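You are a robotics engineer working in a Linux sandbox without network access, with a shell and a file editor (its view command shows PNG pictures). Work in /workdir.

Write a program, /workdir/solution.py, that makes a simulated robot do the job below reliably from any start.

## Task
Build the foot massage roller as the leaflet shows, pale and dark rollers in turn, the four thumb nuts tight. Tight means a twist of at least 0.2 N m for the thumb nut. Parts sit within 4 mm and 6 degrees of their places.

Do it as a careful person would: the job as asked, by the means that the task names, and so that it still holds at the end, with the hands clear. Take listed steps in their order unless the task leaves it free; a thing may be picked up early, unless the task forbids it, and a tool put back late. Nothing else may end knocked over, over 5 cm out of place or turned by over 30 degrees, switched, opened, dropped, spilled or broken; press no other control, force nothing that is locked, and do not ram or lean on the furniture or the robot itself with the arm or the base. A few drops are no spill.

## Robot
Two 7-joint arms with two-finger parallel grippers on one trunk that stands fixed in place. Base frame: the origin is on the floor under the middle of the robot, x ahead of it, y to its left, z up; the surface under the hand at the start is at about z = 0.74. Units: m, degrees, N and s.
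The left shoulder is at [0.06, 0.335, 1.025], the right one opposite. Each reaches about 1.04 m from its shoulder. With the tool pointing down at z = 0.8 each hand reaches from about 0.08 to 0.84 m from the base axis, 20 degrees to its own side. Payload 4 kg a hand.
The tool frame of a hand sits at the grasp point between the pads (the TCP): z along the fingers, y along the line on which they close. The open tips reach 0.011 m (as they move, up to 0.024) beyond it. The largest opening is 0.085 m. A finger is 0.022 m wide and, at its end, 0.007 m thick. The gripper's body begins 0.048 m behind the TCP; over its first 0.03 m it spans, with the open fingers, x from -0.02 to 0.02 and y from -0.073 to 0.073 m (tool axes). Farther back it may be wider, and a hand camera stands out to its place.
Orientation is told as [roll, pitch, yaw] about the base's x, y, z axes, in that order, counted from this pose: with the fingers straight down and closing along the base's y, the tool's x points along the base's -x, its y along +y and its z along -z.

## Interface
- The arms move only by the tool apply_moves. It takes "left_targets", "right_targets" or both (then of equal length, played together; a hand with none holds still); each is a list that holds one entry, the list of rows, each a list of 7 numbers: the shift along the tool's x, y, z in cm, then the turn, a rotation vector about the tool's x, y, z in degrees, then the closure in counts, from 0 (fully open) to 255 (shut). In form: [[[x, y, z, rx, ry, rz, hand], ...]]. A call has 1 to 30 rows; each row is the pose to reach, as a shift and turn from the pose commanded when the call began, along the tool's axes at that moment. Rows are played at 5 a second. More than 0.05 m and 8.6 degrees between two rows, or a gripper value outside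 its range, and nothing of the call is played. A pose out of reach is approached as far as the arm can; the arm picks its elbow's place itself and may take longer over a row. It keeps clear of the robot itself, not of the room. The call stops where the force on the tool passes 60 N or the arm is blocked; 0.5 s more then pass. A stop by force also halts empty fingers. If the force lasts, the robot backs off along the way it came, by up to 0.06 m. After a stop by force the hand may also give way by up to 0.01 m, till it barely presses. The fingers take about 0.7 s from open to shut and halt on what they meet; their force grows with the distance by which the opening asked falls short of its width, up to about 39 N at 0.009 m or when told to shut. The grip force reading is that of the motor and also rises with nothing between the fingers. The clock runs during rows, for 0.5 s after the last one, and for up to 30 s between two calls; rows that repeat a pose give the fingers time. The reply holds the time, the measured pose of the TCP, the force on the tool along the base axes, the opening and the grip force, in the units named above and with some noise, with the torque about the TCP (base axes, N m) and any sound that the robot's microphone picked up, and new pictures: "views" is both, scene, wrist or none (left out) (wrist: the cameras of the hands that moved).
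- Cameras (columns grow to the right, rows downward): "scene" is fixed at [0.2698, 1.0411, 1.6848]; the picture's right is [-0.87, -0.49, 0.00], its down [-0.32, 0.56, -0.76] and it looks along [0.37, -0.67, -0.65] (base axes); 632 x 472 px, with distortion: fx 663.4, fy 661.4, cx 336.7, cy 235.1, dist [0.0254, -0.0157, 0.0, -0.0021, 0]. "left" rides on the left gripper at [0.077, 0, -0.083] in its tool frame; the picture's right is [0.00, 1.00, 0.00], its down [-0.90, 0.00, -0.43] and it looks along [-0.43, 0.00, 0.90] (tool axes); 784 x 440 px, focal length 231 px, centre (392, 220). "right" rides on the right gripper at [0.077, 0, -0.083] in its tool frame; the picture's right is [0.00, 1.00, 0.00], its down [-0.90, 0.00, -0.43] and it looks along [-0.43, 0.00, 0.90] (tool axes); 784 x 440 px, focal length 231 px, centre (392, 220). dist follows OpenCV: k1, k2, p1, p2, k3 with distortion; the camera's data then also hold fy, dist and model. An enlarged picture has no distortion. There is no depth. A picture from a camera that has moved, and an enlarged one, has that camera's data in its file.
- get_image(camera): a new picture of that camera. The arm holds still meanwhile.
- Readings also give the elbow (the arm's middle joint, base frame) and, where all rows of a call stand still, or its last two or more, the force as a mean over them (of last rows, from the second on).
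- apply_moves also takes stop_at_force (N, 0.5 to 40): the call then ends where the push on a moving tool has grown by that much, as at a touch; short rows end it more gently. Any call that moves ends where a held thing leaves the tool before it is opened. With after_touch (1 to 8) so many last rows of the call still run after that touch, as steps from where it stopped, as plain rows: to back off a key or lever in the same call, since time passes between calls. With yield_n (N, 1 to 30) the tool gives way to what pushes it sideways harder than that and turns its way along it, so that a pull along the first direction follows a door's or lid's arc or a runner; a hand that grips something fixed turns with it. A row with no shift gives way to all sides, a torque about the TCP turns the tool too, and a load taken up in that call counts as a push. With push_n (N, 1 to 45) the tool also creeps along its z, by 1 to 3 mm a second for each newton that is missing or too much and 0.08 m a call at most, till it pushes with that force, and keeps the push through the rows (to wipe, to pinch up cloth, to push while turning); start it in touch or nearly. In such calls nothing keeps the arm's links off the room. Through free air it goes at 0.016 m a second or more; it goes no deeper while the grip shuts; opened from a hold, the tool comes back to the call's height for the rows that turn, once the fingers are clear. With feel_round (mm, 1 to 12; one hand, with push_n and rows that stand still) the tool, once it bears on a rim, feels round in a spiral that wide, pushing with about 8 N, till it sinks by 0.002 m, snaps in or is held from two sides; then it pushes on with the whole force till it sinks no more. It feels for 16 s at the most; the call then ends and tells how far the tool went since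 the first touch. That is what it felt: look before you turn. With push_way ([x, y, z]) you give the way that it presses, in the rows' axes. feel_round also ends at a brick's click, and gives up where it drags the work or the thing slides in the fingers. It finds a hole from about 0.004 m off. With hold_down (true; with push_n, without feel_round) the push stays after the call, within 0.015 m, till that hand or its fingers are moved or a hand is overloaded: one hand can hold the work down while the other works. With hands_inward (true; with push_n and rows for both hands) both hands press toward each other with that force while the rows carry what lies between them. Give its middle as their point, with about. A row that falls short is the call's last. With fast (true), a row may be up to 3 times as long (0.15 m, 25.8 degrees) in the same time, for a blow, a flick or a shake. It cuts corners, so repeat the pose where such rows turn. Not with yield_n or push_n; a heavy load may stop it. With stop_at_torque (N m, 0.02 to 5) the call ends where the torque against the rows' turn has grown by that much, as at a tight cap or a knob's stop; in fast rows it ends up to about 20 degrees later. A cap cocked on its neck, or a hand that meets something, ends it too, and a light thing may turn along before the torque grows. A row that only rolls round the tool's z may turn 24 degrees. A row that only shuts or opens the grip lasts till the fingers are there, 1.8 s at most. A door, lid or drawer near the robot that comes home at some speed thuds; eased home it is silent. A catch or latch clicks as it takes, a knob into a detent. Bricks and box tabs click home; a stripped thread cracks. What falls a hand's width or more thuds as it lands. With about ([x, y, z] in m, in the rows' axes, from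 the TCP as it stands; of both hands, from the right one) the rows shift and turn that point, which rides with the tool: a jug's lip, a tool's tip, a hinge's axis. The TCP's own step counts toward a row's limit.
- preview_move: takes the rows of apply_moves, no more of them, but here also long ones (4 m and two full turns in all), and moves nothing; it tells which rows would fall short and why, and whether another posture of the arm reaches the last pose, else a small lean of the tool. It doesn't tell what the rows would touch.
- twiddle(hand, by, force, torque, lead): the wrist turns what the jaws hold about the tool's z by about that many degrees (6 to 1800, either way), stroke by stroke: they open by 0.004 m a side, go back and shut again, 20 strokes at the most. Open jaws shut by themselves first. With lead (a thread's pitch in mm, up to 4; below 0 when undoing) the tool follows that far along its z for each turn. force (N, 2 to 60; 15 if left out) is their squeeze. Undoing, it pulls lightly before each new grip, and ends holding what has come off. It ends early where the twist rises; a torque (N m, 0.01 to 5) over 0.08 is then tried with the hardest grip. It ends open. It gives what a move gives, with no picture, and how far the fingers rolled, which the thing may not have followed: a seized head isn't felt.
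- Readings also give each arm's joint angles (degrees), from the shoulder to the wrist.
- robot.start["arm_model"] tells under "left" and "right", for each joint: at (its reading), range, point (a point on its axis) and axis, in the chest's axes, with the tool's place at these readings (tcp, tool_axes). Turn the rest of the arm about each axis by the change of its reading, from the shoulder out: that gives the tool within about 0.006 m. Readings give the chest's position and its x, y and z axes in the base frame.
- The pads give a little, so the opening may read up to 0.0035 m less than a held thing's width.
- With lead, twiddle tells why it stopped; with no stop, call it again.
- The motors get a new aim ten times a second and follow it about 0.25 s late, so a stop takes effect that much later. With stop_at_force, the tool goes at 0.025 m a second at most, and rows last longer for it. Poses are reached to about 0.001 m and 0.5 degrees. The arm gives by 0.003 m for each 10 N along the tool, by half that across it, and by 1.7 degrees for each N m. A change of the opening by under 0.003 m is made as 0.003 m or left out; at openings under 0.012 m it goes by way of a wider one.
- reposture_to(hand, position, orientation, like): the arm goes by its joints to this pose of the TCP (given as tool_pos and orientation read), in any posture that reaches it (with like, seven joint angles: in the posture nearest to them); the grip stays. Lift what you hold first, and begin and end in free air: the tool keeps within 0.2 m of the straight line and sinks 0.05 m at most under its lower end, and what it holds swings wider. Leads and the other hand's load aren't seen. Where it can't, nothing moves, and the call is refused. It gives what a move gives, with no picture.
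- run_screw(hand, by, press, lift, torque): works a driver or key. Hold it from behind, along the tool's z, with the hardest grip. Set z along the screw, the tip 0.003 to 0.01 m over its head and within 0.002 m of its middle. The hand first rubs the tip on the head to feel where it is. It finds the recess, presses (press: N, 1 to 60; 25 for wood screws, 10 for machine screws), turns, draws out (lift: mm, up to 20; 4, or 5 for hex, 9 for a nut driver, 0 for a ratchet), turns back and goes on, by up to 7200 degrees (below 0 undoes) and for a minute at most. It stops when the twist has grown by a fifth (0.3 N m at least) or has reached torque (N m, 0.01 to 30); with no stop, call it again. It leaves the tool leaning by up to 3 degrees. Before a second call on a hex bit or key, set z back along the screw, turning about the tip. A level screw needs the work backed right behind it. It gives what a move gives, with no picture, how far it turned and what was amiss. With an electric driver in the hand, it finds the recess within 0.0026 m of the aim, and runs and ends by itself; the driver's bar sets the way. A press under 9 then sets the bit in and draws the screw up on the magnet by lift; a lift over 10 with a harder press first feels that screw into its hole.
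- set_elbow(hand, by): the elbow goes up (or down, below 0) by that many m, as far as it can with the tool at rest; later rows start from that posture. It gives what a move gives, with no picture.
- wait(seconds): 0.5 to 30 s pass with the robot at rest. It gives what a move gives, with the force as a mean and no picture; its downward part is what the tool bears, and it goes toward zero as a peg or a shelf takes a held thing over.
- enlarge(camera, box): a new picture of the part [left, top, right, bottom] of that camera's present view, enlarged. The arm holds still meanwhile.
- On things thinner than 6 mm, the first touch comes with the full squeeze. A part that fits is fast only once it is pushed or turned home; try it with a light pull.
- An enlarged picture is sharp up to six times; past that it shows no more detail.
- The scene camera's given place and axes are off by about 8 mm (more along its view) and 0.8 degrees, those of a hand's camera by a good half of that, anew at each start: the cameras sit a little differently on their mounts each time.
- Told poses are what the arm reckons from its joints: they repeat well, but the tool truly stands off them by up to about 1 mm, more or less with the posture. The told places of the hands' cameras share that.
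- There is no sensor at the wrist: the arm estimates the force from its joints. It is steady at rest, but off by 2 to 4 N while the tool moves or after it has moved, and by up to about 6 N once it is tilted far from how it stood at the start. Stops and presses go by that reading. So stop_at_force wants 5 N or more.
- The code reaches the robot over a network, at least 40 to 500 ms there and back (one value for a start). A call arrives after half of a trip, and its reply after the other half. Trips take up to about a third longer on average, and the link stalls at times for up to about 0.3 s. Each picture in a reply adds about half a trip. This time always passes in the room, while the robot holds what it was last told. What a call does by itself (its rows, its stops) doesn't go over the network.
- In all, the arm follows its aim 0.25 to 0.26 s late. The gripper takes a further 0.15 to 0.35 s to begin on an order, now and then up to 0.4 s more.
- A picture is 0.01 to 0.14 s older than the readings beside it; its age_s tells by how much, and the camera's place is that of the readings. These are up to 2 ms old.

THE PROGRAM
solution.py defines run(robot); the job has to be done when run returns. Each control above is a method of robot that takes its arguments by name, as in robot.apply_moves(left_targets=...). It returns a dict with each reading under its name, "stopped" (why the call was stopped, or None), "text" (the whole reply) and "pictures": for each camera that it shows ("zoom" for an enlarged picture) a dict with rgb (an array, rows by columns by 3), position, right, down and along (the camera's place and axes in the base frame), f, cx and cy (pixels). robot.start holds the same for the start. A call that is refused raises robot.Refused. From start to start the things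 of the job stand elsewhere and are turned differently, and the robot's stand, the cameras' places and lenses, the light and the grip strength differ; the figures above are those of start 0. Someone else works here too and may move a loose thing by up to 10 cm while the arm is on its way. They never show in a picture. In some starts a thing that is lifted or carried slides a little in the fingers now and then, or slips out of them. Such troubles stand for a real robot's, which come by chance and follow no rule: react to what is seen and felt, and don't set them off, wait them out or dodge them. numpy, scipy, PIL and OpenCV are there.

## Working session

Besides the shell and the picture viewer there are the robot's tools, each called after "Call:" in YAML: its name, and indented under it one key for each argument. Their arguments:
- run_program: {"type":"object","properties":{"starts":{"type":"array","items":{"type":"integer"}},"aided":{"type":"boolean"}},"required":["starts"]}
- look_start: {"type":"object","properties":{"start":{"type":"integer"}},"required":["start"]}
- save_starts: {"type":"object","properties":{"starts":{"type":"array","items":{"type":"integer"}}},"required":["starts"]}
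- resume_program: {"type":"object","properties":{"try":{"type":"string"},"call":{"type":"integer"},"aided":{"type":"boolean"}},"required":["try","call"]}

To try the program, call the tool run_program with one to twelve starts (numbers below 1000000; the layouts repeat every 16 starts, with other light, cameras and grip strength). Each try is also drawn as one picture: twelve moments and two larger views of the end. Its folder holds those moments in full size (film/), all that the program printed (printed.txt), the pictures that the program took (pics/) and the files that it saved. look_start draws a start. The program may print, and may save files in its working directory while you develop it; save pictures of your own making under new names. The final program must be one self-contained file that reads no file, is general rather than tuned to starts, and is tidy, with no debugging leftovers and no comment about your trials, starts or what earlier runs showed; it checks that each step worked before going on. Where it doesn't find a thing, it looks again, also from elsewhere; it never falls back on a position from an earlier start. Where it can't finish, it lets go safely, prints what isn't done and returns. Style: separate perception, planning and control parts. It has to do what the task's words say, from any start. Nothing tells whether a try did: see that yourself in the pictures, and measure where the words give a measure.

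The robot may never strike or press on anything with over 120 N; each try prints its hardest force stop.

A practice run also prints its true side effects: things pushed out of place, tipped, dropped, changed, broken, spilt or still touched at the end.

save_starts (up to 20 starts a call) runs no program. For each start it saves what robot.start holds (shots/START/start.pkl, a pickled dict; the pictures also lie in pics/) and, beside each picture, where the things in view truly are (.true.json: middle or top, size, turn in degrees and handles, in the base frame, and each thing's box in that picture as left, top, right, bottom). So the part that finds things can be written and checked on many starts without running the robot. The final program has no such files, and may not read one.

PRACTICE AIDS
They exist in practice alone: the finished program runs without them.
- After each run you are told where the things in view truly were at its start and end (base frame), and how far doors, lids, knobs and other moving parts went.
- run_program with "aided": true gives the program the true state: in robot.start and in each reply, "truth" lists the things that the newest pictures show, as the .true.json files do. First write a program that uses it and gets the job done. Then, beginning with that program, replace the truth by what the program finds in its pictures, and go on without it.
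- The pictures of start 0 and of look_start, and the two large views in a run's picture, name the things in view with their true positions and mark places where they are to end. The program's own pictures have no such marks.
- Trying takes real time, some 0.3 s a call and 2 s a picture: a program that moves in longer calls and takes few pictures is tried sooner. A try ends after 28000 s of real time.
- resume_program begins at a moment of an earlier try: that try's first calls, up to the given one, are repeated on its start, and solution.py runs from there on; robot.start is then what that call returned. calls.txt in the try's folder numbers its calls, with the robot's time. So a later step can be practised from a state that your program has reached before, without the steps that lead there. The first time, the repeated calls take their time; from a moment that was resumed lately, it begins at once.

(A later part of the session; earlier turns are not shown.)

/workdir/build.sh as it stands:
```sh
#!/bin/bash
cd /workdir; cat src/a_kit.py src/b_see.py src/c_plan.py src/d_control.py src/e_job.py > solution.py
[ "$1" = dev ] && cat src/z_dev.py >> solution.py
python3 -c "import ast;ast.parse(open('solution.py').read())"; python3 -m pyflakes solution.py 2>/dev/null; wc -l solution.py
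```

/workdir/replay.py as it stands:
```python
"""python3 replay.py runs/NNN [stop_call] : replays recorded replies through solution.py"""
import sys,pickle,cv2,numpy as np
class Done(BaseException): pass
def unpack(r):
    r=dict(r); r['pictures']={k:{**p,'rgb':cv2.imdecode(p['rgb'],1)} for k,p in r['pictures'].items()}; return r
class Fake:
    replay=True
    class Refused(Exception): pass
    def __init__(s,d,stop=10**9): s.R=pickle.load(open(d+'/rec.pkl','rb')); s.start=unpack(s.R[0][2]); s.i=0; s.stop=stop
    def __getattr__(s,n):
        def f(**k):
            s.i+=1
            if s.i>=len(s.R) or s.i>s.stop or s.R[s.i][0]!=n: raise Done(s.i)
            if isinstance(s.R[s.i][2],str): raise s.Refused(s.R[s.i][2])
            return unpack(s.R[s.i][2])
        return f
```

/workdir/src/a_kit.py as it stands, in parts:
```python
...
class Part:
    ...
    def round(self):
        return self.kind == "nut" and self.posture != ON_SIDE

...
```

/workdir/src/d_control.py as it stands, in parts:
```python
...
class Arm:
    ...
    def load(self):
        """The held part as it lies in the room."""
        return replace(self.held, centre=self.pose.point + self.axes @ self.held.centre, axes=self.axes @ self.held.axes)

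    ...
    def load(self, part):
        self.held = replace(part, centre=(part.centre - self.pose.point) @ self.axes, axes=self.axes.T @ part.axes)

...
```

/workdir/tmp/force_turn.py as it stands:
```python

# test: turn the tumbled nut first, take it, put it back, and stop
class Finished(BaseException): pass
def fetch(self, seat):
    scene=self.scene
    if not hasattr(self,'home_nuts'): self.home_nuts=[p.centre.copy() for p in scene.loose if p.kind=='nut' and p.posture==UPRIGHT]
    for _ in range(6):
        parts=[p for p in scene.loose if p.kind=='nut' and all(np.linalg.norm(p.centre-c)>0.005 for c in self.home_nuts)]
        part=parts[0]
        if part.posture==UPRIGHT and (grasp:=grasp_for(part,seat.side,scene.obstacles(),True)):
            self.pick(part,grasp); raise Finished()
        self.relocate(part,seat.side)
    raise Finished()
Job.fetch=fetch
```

```bash
cd /workdir && grep -v " pick bar ok\|review nut\|settle" runs/037_start178/log.txt | cut -c1-170 | sed -n 6,60p
```

```text
#5 t278 fill near bar
#8 t288   inspect base ok [649.9  50.5 750. ] tilt 0.0 sup 1.00 moved [-0.3  0.4  0. ] px 0.5 err[-0.1  0.5  0. ] dyaw 0.4 truetilt 0
#8 t288 pick bar[688.  276.9 751. ] -21 Grasp(side=1, grip=Grip(pitch=0.0, rise=0.015, offset=0.0), yaw=np.float64(158.65548238830237), pitch=0.0, shift=0.0, spare=0.014)
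#11 t295     apply_m {'stop_at_force': 12} z 0.7785 F [2.2, -3.5, -1.1] gap 0.0444 
#14 t298 tip_bar left
#18 t309     apply_m {'stop_at_force': 9} z 0.7929 F [-1.9, -1.0, 1.4] gap 0.03 
#27 t336   find_base base ok [649.4  50.6 750. ] tilt 0.0 sup 0.86 moved [-0.1 -0.4  0. ] px 0.4 err[-0.6  0.6  0. ] dyaw 0.4 truetilt 0
#27 t336    bar posture 0 -> 2 [627.9  49.9 773. ] -90 err[-0.1 -0.1 -0. ] dyaw 0.5 truetilt 180
#27 t336   review bar ok [627.9  49.9 773. ] tilt 0.1 sup 0.80 moved [-0.  0. -0.] px 0.0 err[-0.1 -0.1 -0. ] dyaw 0.5 truetilt 180
#27 t336 pick bar[627.9  49.9 773. ] -90 Grasp(side=1, grip=Grip(pitch=0.0, rise=0.022, offset=0.0), yaw=np.float64(90.46869226665684), pitch=0.0, shift=0.0, spare=0.014)
#30 t346     apply_m {'stop_at_force': 12} z 0.8037 F [0.0, -2.5, -0.2] gap 0.0367 
#34 t350 tip_bar left
#38 t359     apply_m {'stop_at_force': 9} z 0.7936 F [-1.7, -1.2, 1.1] gap 0.0221 
#47 t382   find_base base ok [649.3  50.6 750. ] tilt 0.0 sup 0.84 moved [-0.  -0.1  0. ] px 0.1 err[-0.7  0.6  0. ] dyaw 0.4 truetilt 0
#47 t382    bar posture 1 -> 1 [628.3  46.6 769.5] -90 err[-0.7 -0.4  0.5] dyaw 0.4 truetilt 90
#47 t382   review bar ok [628.3  46.6 769.5] tilt 0.0 sup 0.77 moved [0. 0. 0.] px 0.0 err[-0.7 -0.4  0.5] dyaw 0.4 truetilt 90
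#47 t382 pick bar[628.3  46.6 769.5] -90 Grasp(side=1, grip=Grip(pitch=0.0, rise=0.015, offset=0.0), yaw=np.float64(90.39925301651635), pitch=0.0, shift=0.0, spare=0.014)
#50 t391     apply_m {'stop_at_force': 12} z 0.7979 F [0.2, -2.5, -0.8] gap 0.0444 
#54 t396 tip_bar left
#58 t403     apply_m {'stop_at_force': 9} z 0.7932 F [-1.6, -0.4, 2.0] gap 0.03 
#67 t426   find_base base ok [649.3  50.5 750. ] tilt 0.0 sup 0.87 moved [0.1 0.  0. ] px 0.1 err[-0.7  0.5  0. ] dyaw 0.4 truetilt 0
#67 t426   review bar ok [628.   52.2 773.3] tilt 0.1 sup 0.82 moved [-0.  0.  0.] px 0.0 err[-0.   0.2  0.3] dyaw 0.5 truetilt 0
#67 t426 pick bar[628.   52.2 773.3] -90 Grasp(side=1, grip=Grip(pitch=25.0, rise=0.006, offset=0.0), yaw=np.float64(90.47416356994455), pitch=25.0, shift=0.0, spare=0.01
#70 t436     apply_m {'stop_at_force': 12} z 0.7902 F [-0.5, -2.8, 0.5] gap 0.0364 
#76 t443   check_load bar ok [589.8  49.3 844.5] tilt 0.1 sup 1.00 moved [ 0.1  0.1 -0.4] px 0.6 err[-0.2  0.3  0.5] dyaw 0.0 truetilt 0
#77 t444   check_load bar ok [589.8  49.4 829.3] tilt 0.1 sup 0.99 moved [ 0.   0.2 -0.4] px 0.9 err[-0.2  0.4  0.3] dyaw -0.5 truetilt 0
#81 t451     apply_m {'stop_at_force': 9} z 0.7912 F [-2.6, -1.6, 4.9] gap 0.0221 
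#86 t459   inspect base ok [649.6  50.5 750. ] tilt 0.0 sup 1.00 moved [0.  0.3 0. ] px 0.3 err[-0.4  0.5  0. ] dyaw 0.4 truetilt 0
#86 t459   seated bar ok [589.8  49.3 772.8] tilt 0.1 sup 0.79 moved [ 0.8  0.2 -0.2] px 0.9 err[-0.2  0.3 -0.2] dyaw -0.3 truetilt 0
#86 t459 fill pale roller in notch 1
#89 t469   inspect base ok [649.8  50.1 750. ] tilt 0.0 sup 0.99 moved [0.4 0.1 0. ] px 0.4 err[-0.2  0.1  0. ] dyaw 0.3 truetilt 0
#89 t469   seated bar ok [710.3  49.8 773.4] tilt 0.0 sup 0.83 moved [0.6 0.6 0.4] px 1.2 err[-0.7 -0.2  0.4] dyaw 0.3 truetilt 0
#89 t469   seated bar ok [590.1  49.  773.2] tilt 0.0 sup 0.84 moved [0.7 0.3 0.2] px 1.3 err[0.1 0.  0.2] dyaw -0.5 truetilt 0
#89 t469 pick pale[ 752.  -159.1  762. ] 0 Grasp(side=-1, grip=Grip(pitch=25.0, rise=0.007, offset=-0.005), yaw=np.float64(-179.75376304338457), pitch=25.0, shift=0.0, sp
#90 t472   pick pale ok [ 751.8 -159.4  762. ] tilt 0.0 sup 0.83 moved [-0.2 -0.2  0. ] px 0.4 err[-0.2  0.6  0. ] dyaw 0.1 truetilt 0
#91 t473   pick pale ok [ 752.1 -159.6  762. ] tilt 0.0 sup 0.73 moved [ 0.3 -0.2  0. ] px 0.8 err[0.1 0.4 0. ] dyaw -0.1 truetilt 0
#92 t476     apply_m {'stop_at_force': 12} z 0.7813 F [1.9, -1.0, 1.3] gap 0.042 
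#92 t476   pick pale ok [ 752.2 -159.8  762. ] tilt 0.0 sup 0.48 moved [ 0.1 -0.2  0. ] px 0.5 err[0.2 0.2 0. ] dyaw -0.2 truetilt 0
#95 t480   pick pale ok [ 752.2 -158.6  762. ] tilt 0.0 sup 0.52 moved [0.  1.1 0. ] px 1.1 err[0.2 0.4 0. ] dyaw -1.0 truetilt 1
#97 t485   base_stays base ok [649.8  49.8 750. ] tilt 0.0 sup 0.97 moved [0.2 0.  0. ] px 0.3 err[-0.2 -0.2  0. ] dyaw 0.3 truetilt 0
#97 t485   check_load pale ok [650.9 148.5 846.1] tilt 0.8 sup 0.66 moved [-0.3 -0.6  0.6] px 1.0 err[-0.1 -0.5  0.1] dyaw -0.9 truetilt 0
#102 t492     apply_m {'stop_at_force': 7} z 0.8016 F [1.4, -2.8, 1.5] gap 0.0283 stopped in row 8 (right hand): the force on the tool changed
#103 t493     apply_m {'stop_at_force': 7} z 0.8016 F [3.6, -1.3, 4.2] gap 0.0283 
#107 t499   inspect base ok [649.4  50.1 750. ] tilt 0.0 sup 1.00 moved [-0.  -0.3  0. ] px 0.2 err[-0.6  0.1  0. ] dyaw 0.3 truetilt 0
#107 t499   seated pale ok [649.4 149.8 782.4] tilt 1.4 sup 0.77 moved [ 0.5 -0.3  0.4] px 0.5 err[-0.6 -0.2  0.4] dyaw -0.0 truetilt 0
```

```bash
cd /workdir; ls runs/017_start16[27]/snap*; tail -22 runs/022_start162/solution.py | cut -c1-160 | head -8; grep -n "fill\|recover" runs/017_start167/log.txt | cut -c1-90| tail -12;  grep -n "fill\|recover" runs/017_start162/log.txt | cut -c1-90 | tail; head -3 runs/019_start167/log.txt runs/022_start162/log.txt | cut -c1-150
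```

```text
runs/017_start162/snap319.txt
runs/017_start167/snap361.txt
Arm.__init__=_arm_init; Arm.get_ready=lambda s:None
_survey=Job.survey
def _first(self,*a,**k):
    Job.survey=_survey; self.calibrated=True; s=self.scene; s.base=SNAP['base'] and Part(**SNAP['base']); s.filled=[x for x in SEATS if x.name in SNAP['filled']
    s.loose=[Part(**p) for p in SNAP['loose']]; s.cradles=[Part(**p) for p in SNAP['cradles']]; s.room=SNAP['room']
    if SNAP['setback']: self.recover(Setback(*SNAP['setback']))
Job.survey=_first

223:#256 t583 fill far rail
240:#279 t636 fill near rail
259:#305 t703 fill far left nut
280:#337 t1158 recover the far left nut does not come tight
283:#343 t1172 fill far left nut
288:#350 t1245 fill near left nut
297:#361 t1266 recover the nut part slipped out
302:#367 t1277 fill near left nut
317:#381 t1326 recover the fingers have lost the nut
320:#386 t1335 fill near left nut
331:#406 t1885 recover the near left nut does not come tight
334:#412 t1899 fill near left nut
218:#263 t566 recover the rail part slipped out
222:#269 t575 fill far rail
238:#289 t617 fill near rail
254:#311 t658 fill far left nut
264:#319 t674 recover the nut part slipped out
274:#334 t705 fill far left nut
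278:#338 t718 recover the nut part is not where it was
282:#342 t725 fill far left nut
287:#346 t738 recover the nut part is not where it was
291:#351 t746 fill far left nut
==> runs/019_start167/log.txt <==
#0 t0 recover the nut part slipped out
#6 t1276   find_base base ok [660.   29.3 750. ] tilt 0.0 sup 1.00 moved [ 0.7 -0.7  0. ] px 1.0 err[-1.  -0.7  0. ] dyaw 0.0 truetilt 0
#6 t1276   review nut ok [550.5  10.2 747. ] tilt 0.0 sup 0.98 moved [ 0. -0. -0.] px 0.0 err[-0.5  0.2 -0. ] dyaw 0.0 truetilt 0

==> runs/022_start162/log.txt <==
#0 t0 recover the nut part slipped out
#6 t683   find_base base ok [649.7  49.  750. ] tilt 0.0 sup 1.00 moved [0.7 0.2 0. ] px 0.6 err[-0.3 -0.   0. ] dyaw -0.1 truetilt 0
#6 t683   review nut ok [540.1 -49.6 747. ] tilt 0.0 sup 0.96 moved [ 0.  0. -0.] px 0.0 err[ 0.1  0.4 -0. ] dyaw 0.0 truetilt 0
```

```bash
cd /workdir && ./build.sh dev && python3 tmp/resume.py runs/017_start167 361 && cat tmp/force_turn.py >> solution.py; grep -c . runs/019_start167/log.txt; tail -12 runs/019_start167/solution.py | cut -c1-150
```

```text
1722 solution.py
43
class Finished(BaseException): pass
def fetch(self, seat):
    scene=self.scene
    if not hasattr(self,'home_nuts'): self.home_nuts=[p.centre.copy() for p in scene.loose if p.kind=='nut' and p.posture==UPRIGHT]
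    for _ in range(6):
        parts=[p for p in scene.loose if p.kind=='nut' and all(np.linalg.norm(p.centre-c)>0.005 for c in self.home_nuts)]
        part=parts[0]
        if part.posture==UPRIGHT and (grasp:=grasp_for(part,seat.side,scene.obstacles(),True)):
            self.pick(part,grasp); raise Finished()
        self.relocate(part,seat.side)
    raise Finished()
Job.fetch=fetch
```

Call:
resume_program:
  try: "017_start167"
  call: 361
  aided: true

```text
start 167: the program ran to its end; ended at 1346 s after 39 calls; force stops 0; side effects: fr nut1 is still touched; picture: runs/038_start167/film.png
truly, at the start (base frame, m): roller base middle [0.797, 0.047, 0.775], turned -110.0 degrees; notched bar middle [0.756, 0.253, 0.755], turned -5.0 degrees; top rail middle [0.741, 0.394, 0.746], turned 1.0 degrees; notched bar middle [0.715, 0.317, 0.755], turned 0.0 degrees; top rail middle [0.81, 0.465, 0.746], turned -3.0 degrees; ribbed roller middle [0.737, -0.185, 0.762], turned -98.0 degrees; studded roller middle [0.715, -0.333, 0.762], turned -98.0 degrees; ribbed roller middle [0.73, -0.234, 0.762], turned -98.0 degrees; studded roller middle [0.708, -0.383, 0.762], turned -98.0 degrees; ribbed roller middle [0.722, -0.284, 0.762], turned -98.0 degrees; thumb nut middle [0.606, 0.134, 0.747], turned -168.0 degrees; thumb nut middle [0.566, 0.057, 0.747], turned -175.0 degrees; thumb nut middle [0.62, 0.084, 0.747], turned -157.0 degrees; thumb nut middle [0.63, -0.066, 0.747], turned 179.0 degrees
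truly, at the end (base frame, m): roller base middle [0.661, 0.03, 0.775], turned -90.0 degrees; notched bar middle [0.72, 0.03, 0.773], turned -90.0 degrees; top rail middle [0.721, 0.029, 0.794], turned -90.0 degrees; notched bar middle [0.601, 0.029, 0.773], turned -90.0 degrees; top rail middle [0.6, 0.029, 0.794], turned -90.0 degrees; ribbed roller middle [0.66, 0.129, 0.782], turned -89.0 degrees; studded roller middle [0.66, 0.079, 0.782], turned -90.0 degrees; ribbed roller middle [0.66, 0.029, 0.782], turned -89.0 degrees; studded roller middle [0.661, -0.021, 0.782], turned -90.0 degrees; ribbed roller middle [0.66, -0.071, 0.782], turned -89.0 degrees; thumb nut middle [0.72, 0.158, 0.807], turned 72.0 degrees; thumb nut middle [0.57, 0.254, 0.747], turned 105.0 degrees; roller rest middle [0.722, -0.284, 0.746], turned -98.0 degrees
Traceback (most recent call last):
  File "solution.py", line 1718, in run
    try: _run(Spy(robot))
         ~~~~^^^^^^^^^^^^
  File "solution.py", line 1645, in run
    job.build()
    ~~~~~~~~~^^
  File "solution.py", line 1629, in build
    self.fill(self.still_to_do()[0])
    ~~~~~~~~~^^^^^^^^^^^^^^^^^^^^^^^
  File "solution.py", line 1696, in g
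    r=f(self,*a,**k)
  File "solution.py", line 1611, in fill
    part = part or self.bring(arm, seat)
                   ~~~~~~~~~~^^^^^^^^^^^
  File "solution.py", line 1580, in bring
    self.fetch(seat)
    ~~~~~~~~~~^^^^^^
  File "solution.py", line 1746, in fetch
    self.pick(part,grasp); raise Finished()
                           ^^^^^^^^^^^^^^^^
<run_path>.Finished
clock 1346 calls 39 cpu 5
```

```bash
cd /workdir && grep -v "settle" runs/038_start167/log.txt | cut -c1-170 | grep "posture\|pick nut\[\|put_down\|recover\|discover"; tail -3 runs/038_start167/log.txt | cut -c1-170
```

```text
#0 t0 recover the nut part slipped out
#6 t1276    posture 0 -> 2 [533.2  98.9 747. ] 0 err[ 0.2 -1.1 -0. ] dyaw 0.0 truetilt 180
#6 t1276   discover nut ok [533.3  99.  745.5] tilt 4.1 sup 0.71 moved [ 0.1  0.1 -1.5] px 0.3 err[ 0.3 -1.  -1.5] dyaw 0.0 truetilt 180
#6 t1276   discover nut ok [533.2  98.9 747. ] tilt 0.0 sup 0.73 moved [-0.1 -0.1 -0. ] px 0.1 err[ 0.2 -1.1 -0. ] dyaw 0.0 truetilt 180
#8 t1284 pick nut[533.2  98.9 747. ] 0 Grasp(side=1, grip=Grip(pitch=-15.0, rise=0.002, offset=0.003), yaw=np.float64(45.0), pitch=-15.0, shift=0.0, spare=0.014)
#9 t1287    posture 2 -> 2 [533.  99. 747.] 0 err[-0. -1. -0.] dyaw 0.0 truetilt 180
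#10 t1290    posture 2 -> 2 [532.6  98.7 747. ] -0 err[-0.4 -1.3 -0. ] dyaw 0.0 truetilt 180
#11 t1292    posture 2 -> 2 [532.9  99.  747. ] -0 err[-0.1 -1.  -0. ] dyaw 0.0 truetilt 180
#12 t1294 put_down left   
#17 t1305 pick nut[570. 250. 753.] -90 Grasp(side=1, grip=Grip(pitch=0.0, rise=0.003, offset=0.005), yaw=np.float64(89.92571342373802), pitch=0.0, shift=0.0, spare=0.014)
#19 t1310    posture 1 -> 1 [569.9 251.4 753. ] -91 err[-0.1  0.4 -0. ] dyaw 0.0 truetilt 90
#20 t1312    posture 1 -> 1 [570.2 251.5 753. ] -91 err[ 0.2  0.5 -0. ] dyaw 0.0 truetilt 90
#21 t1315    posture 1 -> 1 [570.1 251.3 753. ] -92 err[ 0.1  0.3 -0. ] dyaw 0.0 truetilt 90
#25 t1320 put_down left   
#31 t1332 pick nut[570. 250. 747.] -93 Grasp(side=1, grip=Grip(pitch=0.0, rise=0.003, offset=0.0), yaw=np.float64(120.0), pitch=0.0, shift=0.0, spare=0.014)
#35 t1341   pick nut ok [569.9 253.7 747. ] tilt 0.0 sup 1.00 moved [-0.1  0.  -0. ] px 0.2 err[-0.1 -0.3 -0. ] dyaw 0.0 truetilt 0
#38 t1344    settle [ 0.1  0.1 -0.7] -0.20
#39 t1346   pick nut ok [569.9 253.7 747. ] tilt 0.0 sup 0.97 moved [ 0.  0. -0.] px 0.1 err[-0.1  0.7 -0. ] dyaw 0.0 truetilt 0
```

```bash
cd /workdir; cat tmp/t29.py; for d in runs/0{12,13,14,15,16,17,23,25,30}_start*; do [ -f $d/log.txt ] && grep -H "recover the \(pale\|dark\) part slipped" $d/log.txt; done 2>/dev/null | cut -c1-120
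```

```text
import glob,re,sys
for run in sorted(glob.glob('runs/*')):
    try: L=open(run+'/log.txt').read().split('\n')
    except: continue
    for i,l in enumerate(L):
        if 'recover' in l and 'slipped' in l:
            p=[x for x in L[:i] if re.search(r' pick \w+\[',x)]
            nxt=[x for x in L[i:] if re.search(r' pick \w+\[',x)]
            f=lambda x:re.sub(r'\s+',' ',x[:x.index('Grasp')])
            print(run[5:],f(p[-1]) if p else '', '|',l.split(' recover')[0],'|',f(nxt[0]) if nxt else '')
runs/015_start153/log.txt:#183 t405 recover the pale part slipped out
runs/015_start153/log.txt:#196 t431 recover the pale part slipped out
runs/017_start160/log.txt:#127 t274 recover the pale part slipped out
runs/023_start168/log.txt:#219 t451 recover the dark part slipped out
runs/023_start175/log.txt:#240 t529 recover the dark part slipped out
runs/023_start175/log.txt:#276 t596 recover the dark part slipped out
runs/023_start177/log.txt:#228 t485 recover the dark part slipped out
runs/025_start186/log.txt:#172 t354 recover the pale part slipped out
```

```bash
cd /workdir && python3 tmp/t29.py | grep "pale\|dark" | cut -c1-170; cat > tmp/t44.py <<'E'
import pickle,sys,numpy as np
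for d,n in (('015_start153',183),('015_start153',196),('017_start160',127),('023_start168',219),('023_start175',240),('023_start175',276),('023_start177',228),('025_start186',172)):
    R=[r for r in pickle.load(open(f'/workdir/runs/{d}/rec.pkl','rb')) if not isinstance(r[2],str)]
    a,b=R[n-1][2],R[n][2]; print(d,n,a['right_tool_pos'],'->',b['right_tool_pos'],len(R[n][1]['right_targets'][0]),'rows',(b.get('stopped') or '')[:70],round(b['clock']-a['clock'],1))
    for i in range(n,n+8):
        if R[i][2].get('pictures'):
            T=[(t['name'][:4],t['centre'],t['yaw']) for t in R[i][2]['truth'] if 'roller' in t['name'] and 'base' not in t['name'] and 'rest' not in t['name'] and t['centre'][2]<0.7615]
            if T: print('    ',i,R[i][2]['clock'],T)
E
python3 tmp/t44.py
```

```text
015_start153 #175 t390 pick pale[ 743.3 -285.8 762. ] -2  | #183 t405 | #190 t419 pick pale[ 741.8 -286.8 762. ] -2 
015_start153 #190 t419 pick pale[ 741.8 -286.8 762. ] -2  | #196 t431 | #204 t445 pick pale[ 741.8 -285.7 762. ] -1 
017_start160 #119 t261 pick pale[ 714.8 -170.4 762. ] 22  | #127 t274 | #134 t287 pick pale[ 716.7 -170.4 762. ] 22 
023_start168 #211 t437 pick dark[ 782.7 -378.2 762. ] 7  | #219 t451 | 
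023_start175 #232 t513 pick dark[ 678.7 -301.3 762. ] 30  | #240 t529 | #248 t545 pick dark[ 675.3 -302.9 762. ] 31 
023_start175 #268 t582 pick dark[ 704.2 -344.3 762. ] 31  | #276 t596 | #284 t612 pick dark[ 695.3 -320.3 762. ] 31 
023_start177 #222 t474 pick dark[ 717.4 -333.3 762. ] 24  | #228 t485 | #235 t499 pick dark[ 706.5 -338.2 762. ] 25 
025_start186 #164 t342 pick pale[ 775. -270.3 762. ] -3  | #172 t354 | #180 t367 pick pale[ 774.2 -270. 762. ] -3 
015_start153 183 [0.7386, -0.286, 0.7814] -> [0.7381, -0.286, 0.8628] 5 rows stopped in row 5 (right hand): the held thing left the tool; the comma 1.8
015_start153 196 [0.7378, -0.2865, 0.7819] -> [0.7384, -0.2866, 0.8498] 5 rows stopped in row 5 (right hand): the held thing left the tool; the comma 1.5
017_start160 127 [0.7114, -0.1725, 0.7813] -> [0.7113, -0.1723, 0.8632] 5 rows stopped in row 5 (right hand): the held thing left the tool; the comma 1.8
023_start168 219 [0.777, -0.3777, 0.781] -> [0.7772, -0.3778, 0.8631] 5 rows stopped in row 5 (right hand): the held thing left the tool; the comma 2.0
     221 454.0 [('stud', [0.885, -1.023, 0.015], 67.0)]
     222 455.7 [('stud', [0.815, -1.187, 0.015], 67.0)]
     223 457.1 [('stud', [0.8, -1.221, 0.015], 67.0)]
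     224 458.8 [('stud', [0.8, -1.221, 0.015], 67.0)]
     226 464.8 [('stud', [0.8, -1.221, 0.015], 67.0)]
023_start175 240 [0.6747, -0.3034, 0.7814] -> [0.6738, -0.3037, 0.8487] 5 rows stopped in row 5 (right hand): the held thing left the tool; the comma 1.7
023_start175 276 [0.7005, -0.3465, 0.7811] -> [0.7002, -0.3467, 0.8558] 5 rows stopped in row 5 (right hand): the held thing left the tool; the comma 1.8
023_start177 228 [0.7126, -0.3346, 0.8648] -> [0.7102, -0.3253, 0.8637] 11 rows stopped in row 1 (right hand): the held thing left the tool; the comma 0.8
025_start186 172 [0.7708, -0.2712, 0.7813] -> [0.7707, -0.2713, 0.8516] 5 rows stopped in row 5 (right hand): the held thing left the tool; the comma 1.6
```

```bash
cd /workdir && ls && wc -l src/* && cat build.sh
```

```text
build.sh
devlib.py
exp.py
mont.py
pics
replay.py
runs
shots
solution.py
src
src_bak_ctx4
src_bak_ctx5
start0
tmp
  141 src/a_kit.py
  469 src/b_see.py
  431 src/c_plan.py
  175 src/d_control.py
  434 src/e_job.py
   72 src/z_dev.py
 1722 total
#!/bin/bash
cd /workdir; cat src/a_kit.py src/b_see.py src/c_plan.py src/d_control.py src/e_job.py > solution.py
[ "$1" = dev ] && cat src/z_dev.py >> solution.py
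python3 -c "import ast;ast.parse(open('solution.py').read())"; python3 -m pyflakes solution.py 2>/dev/null; wc -l solution.py
```

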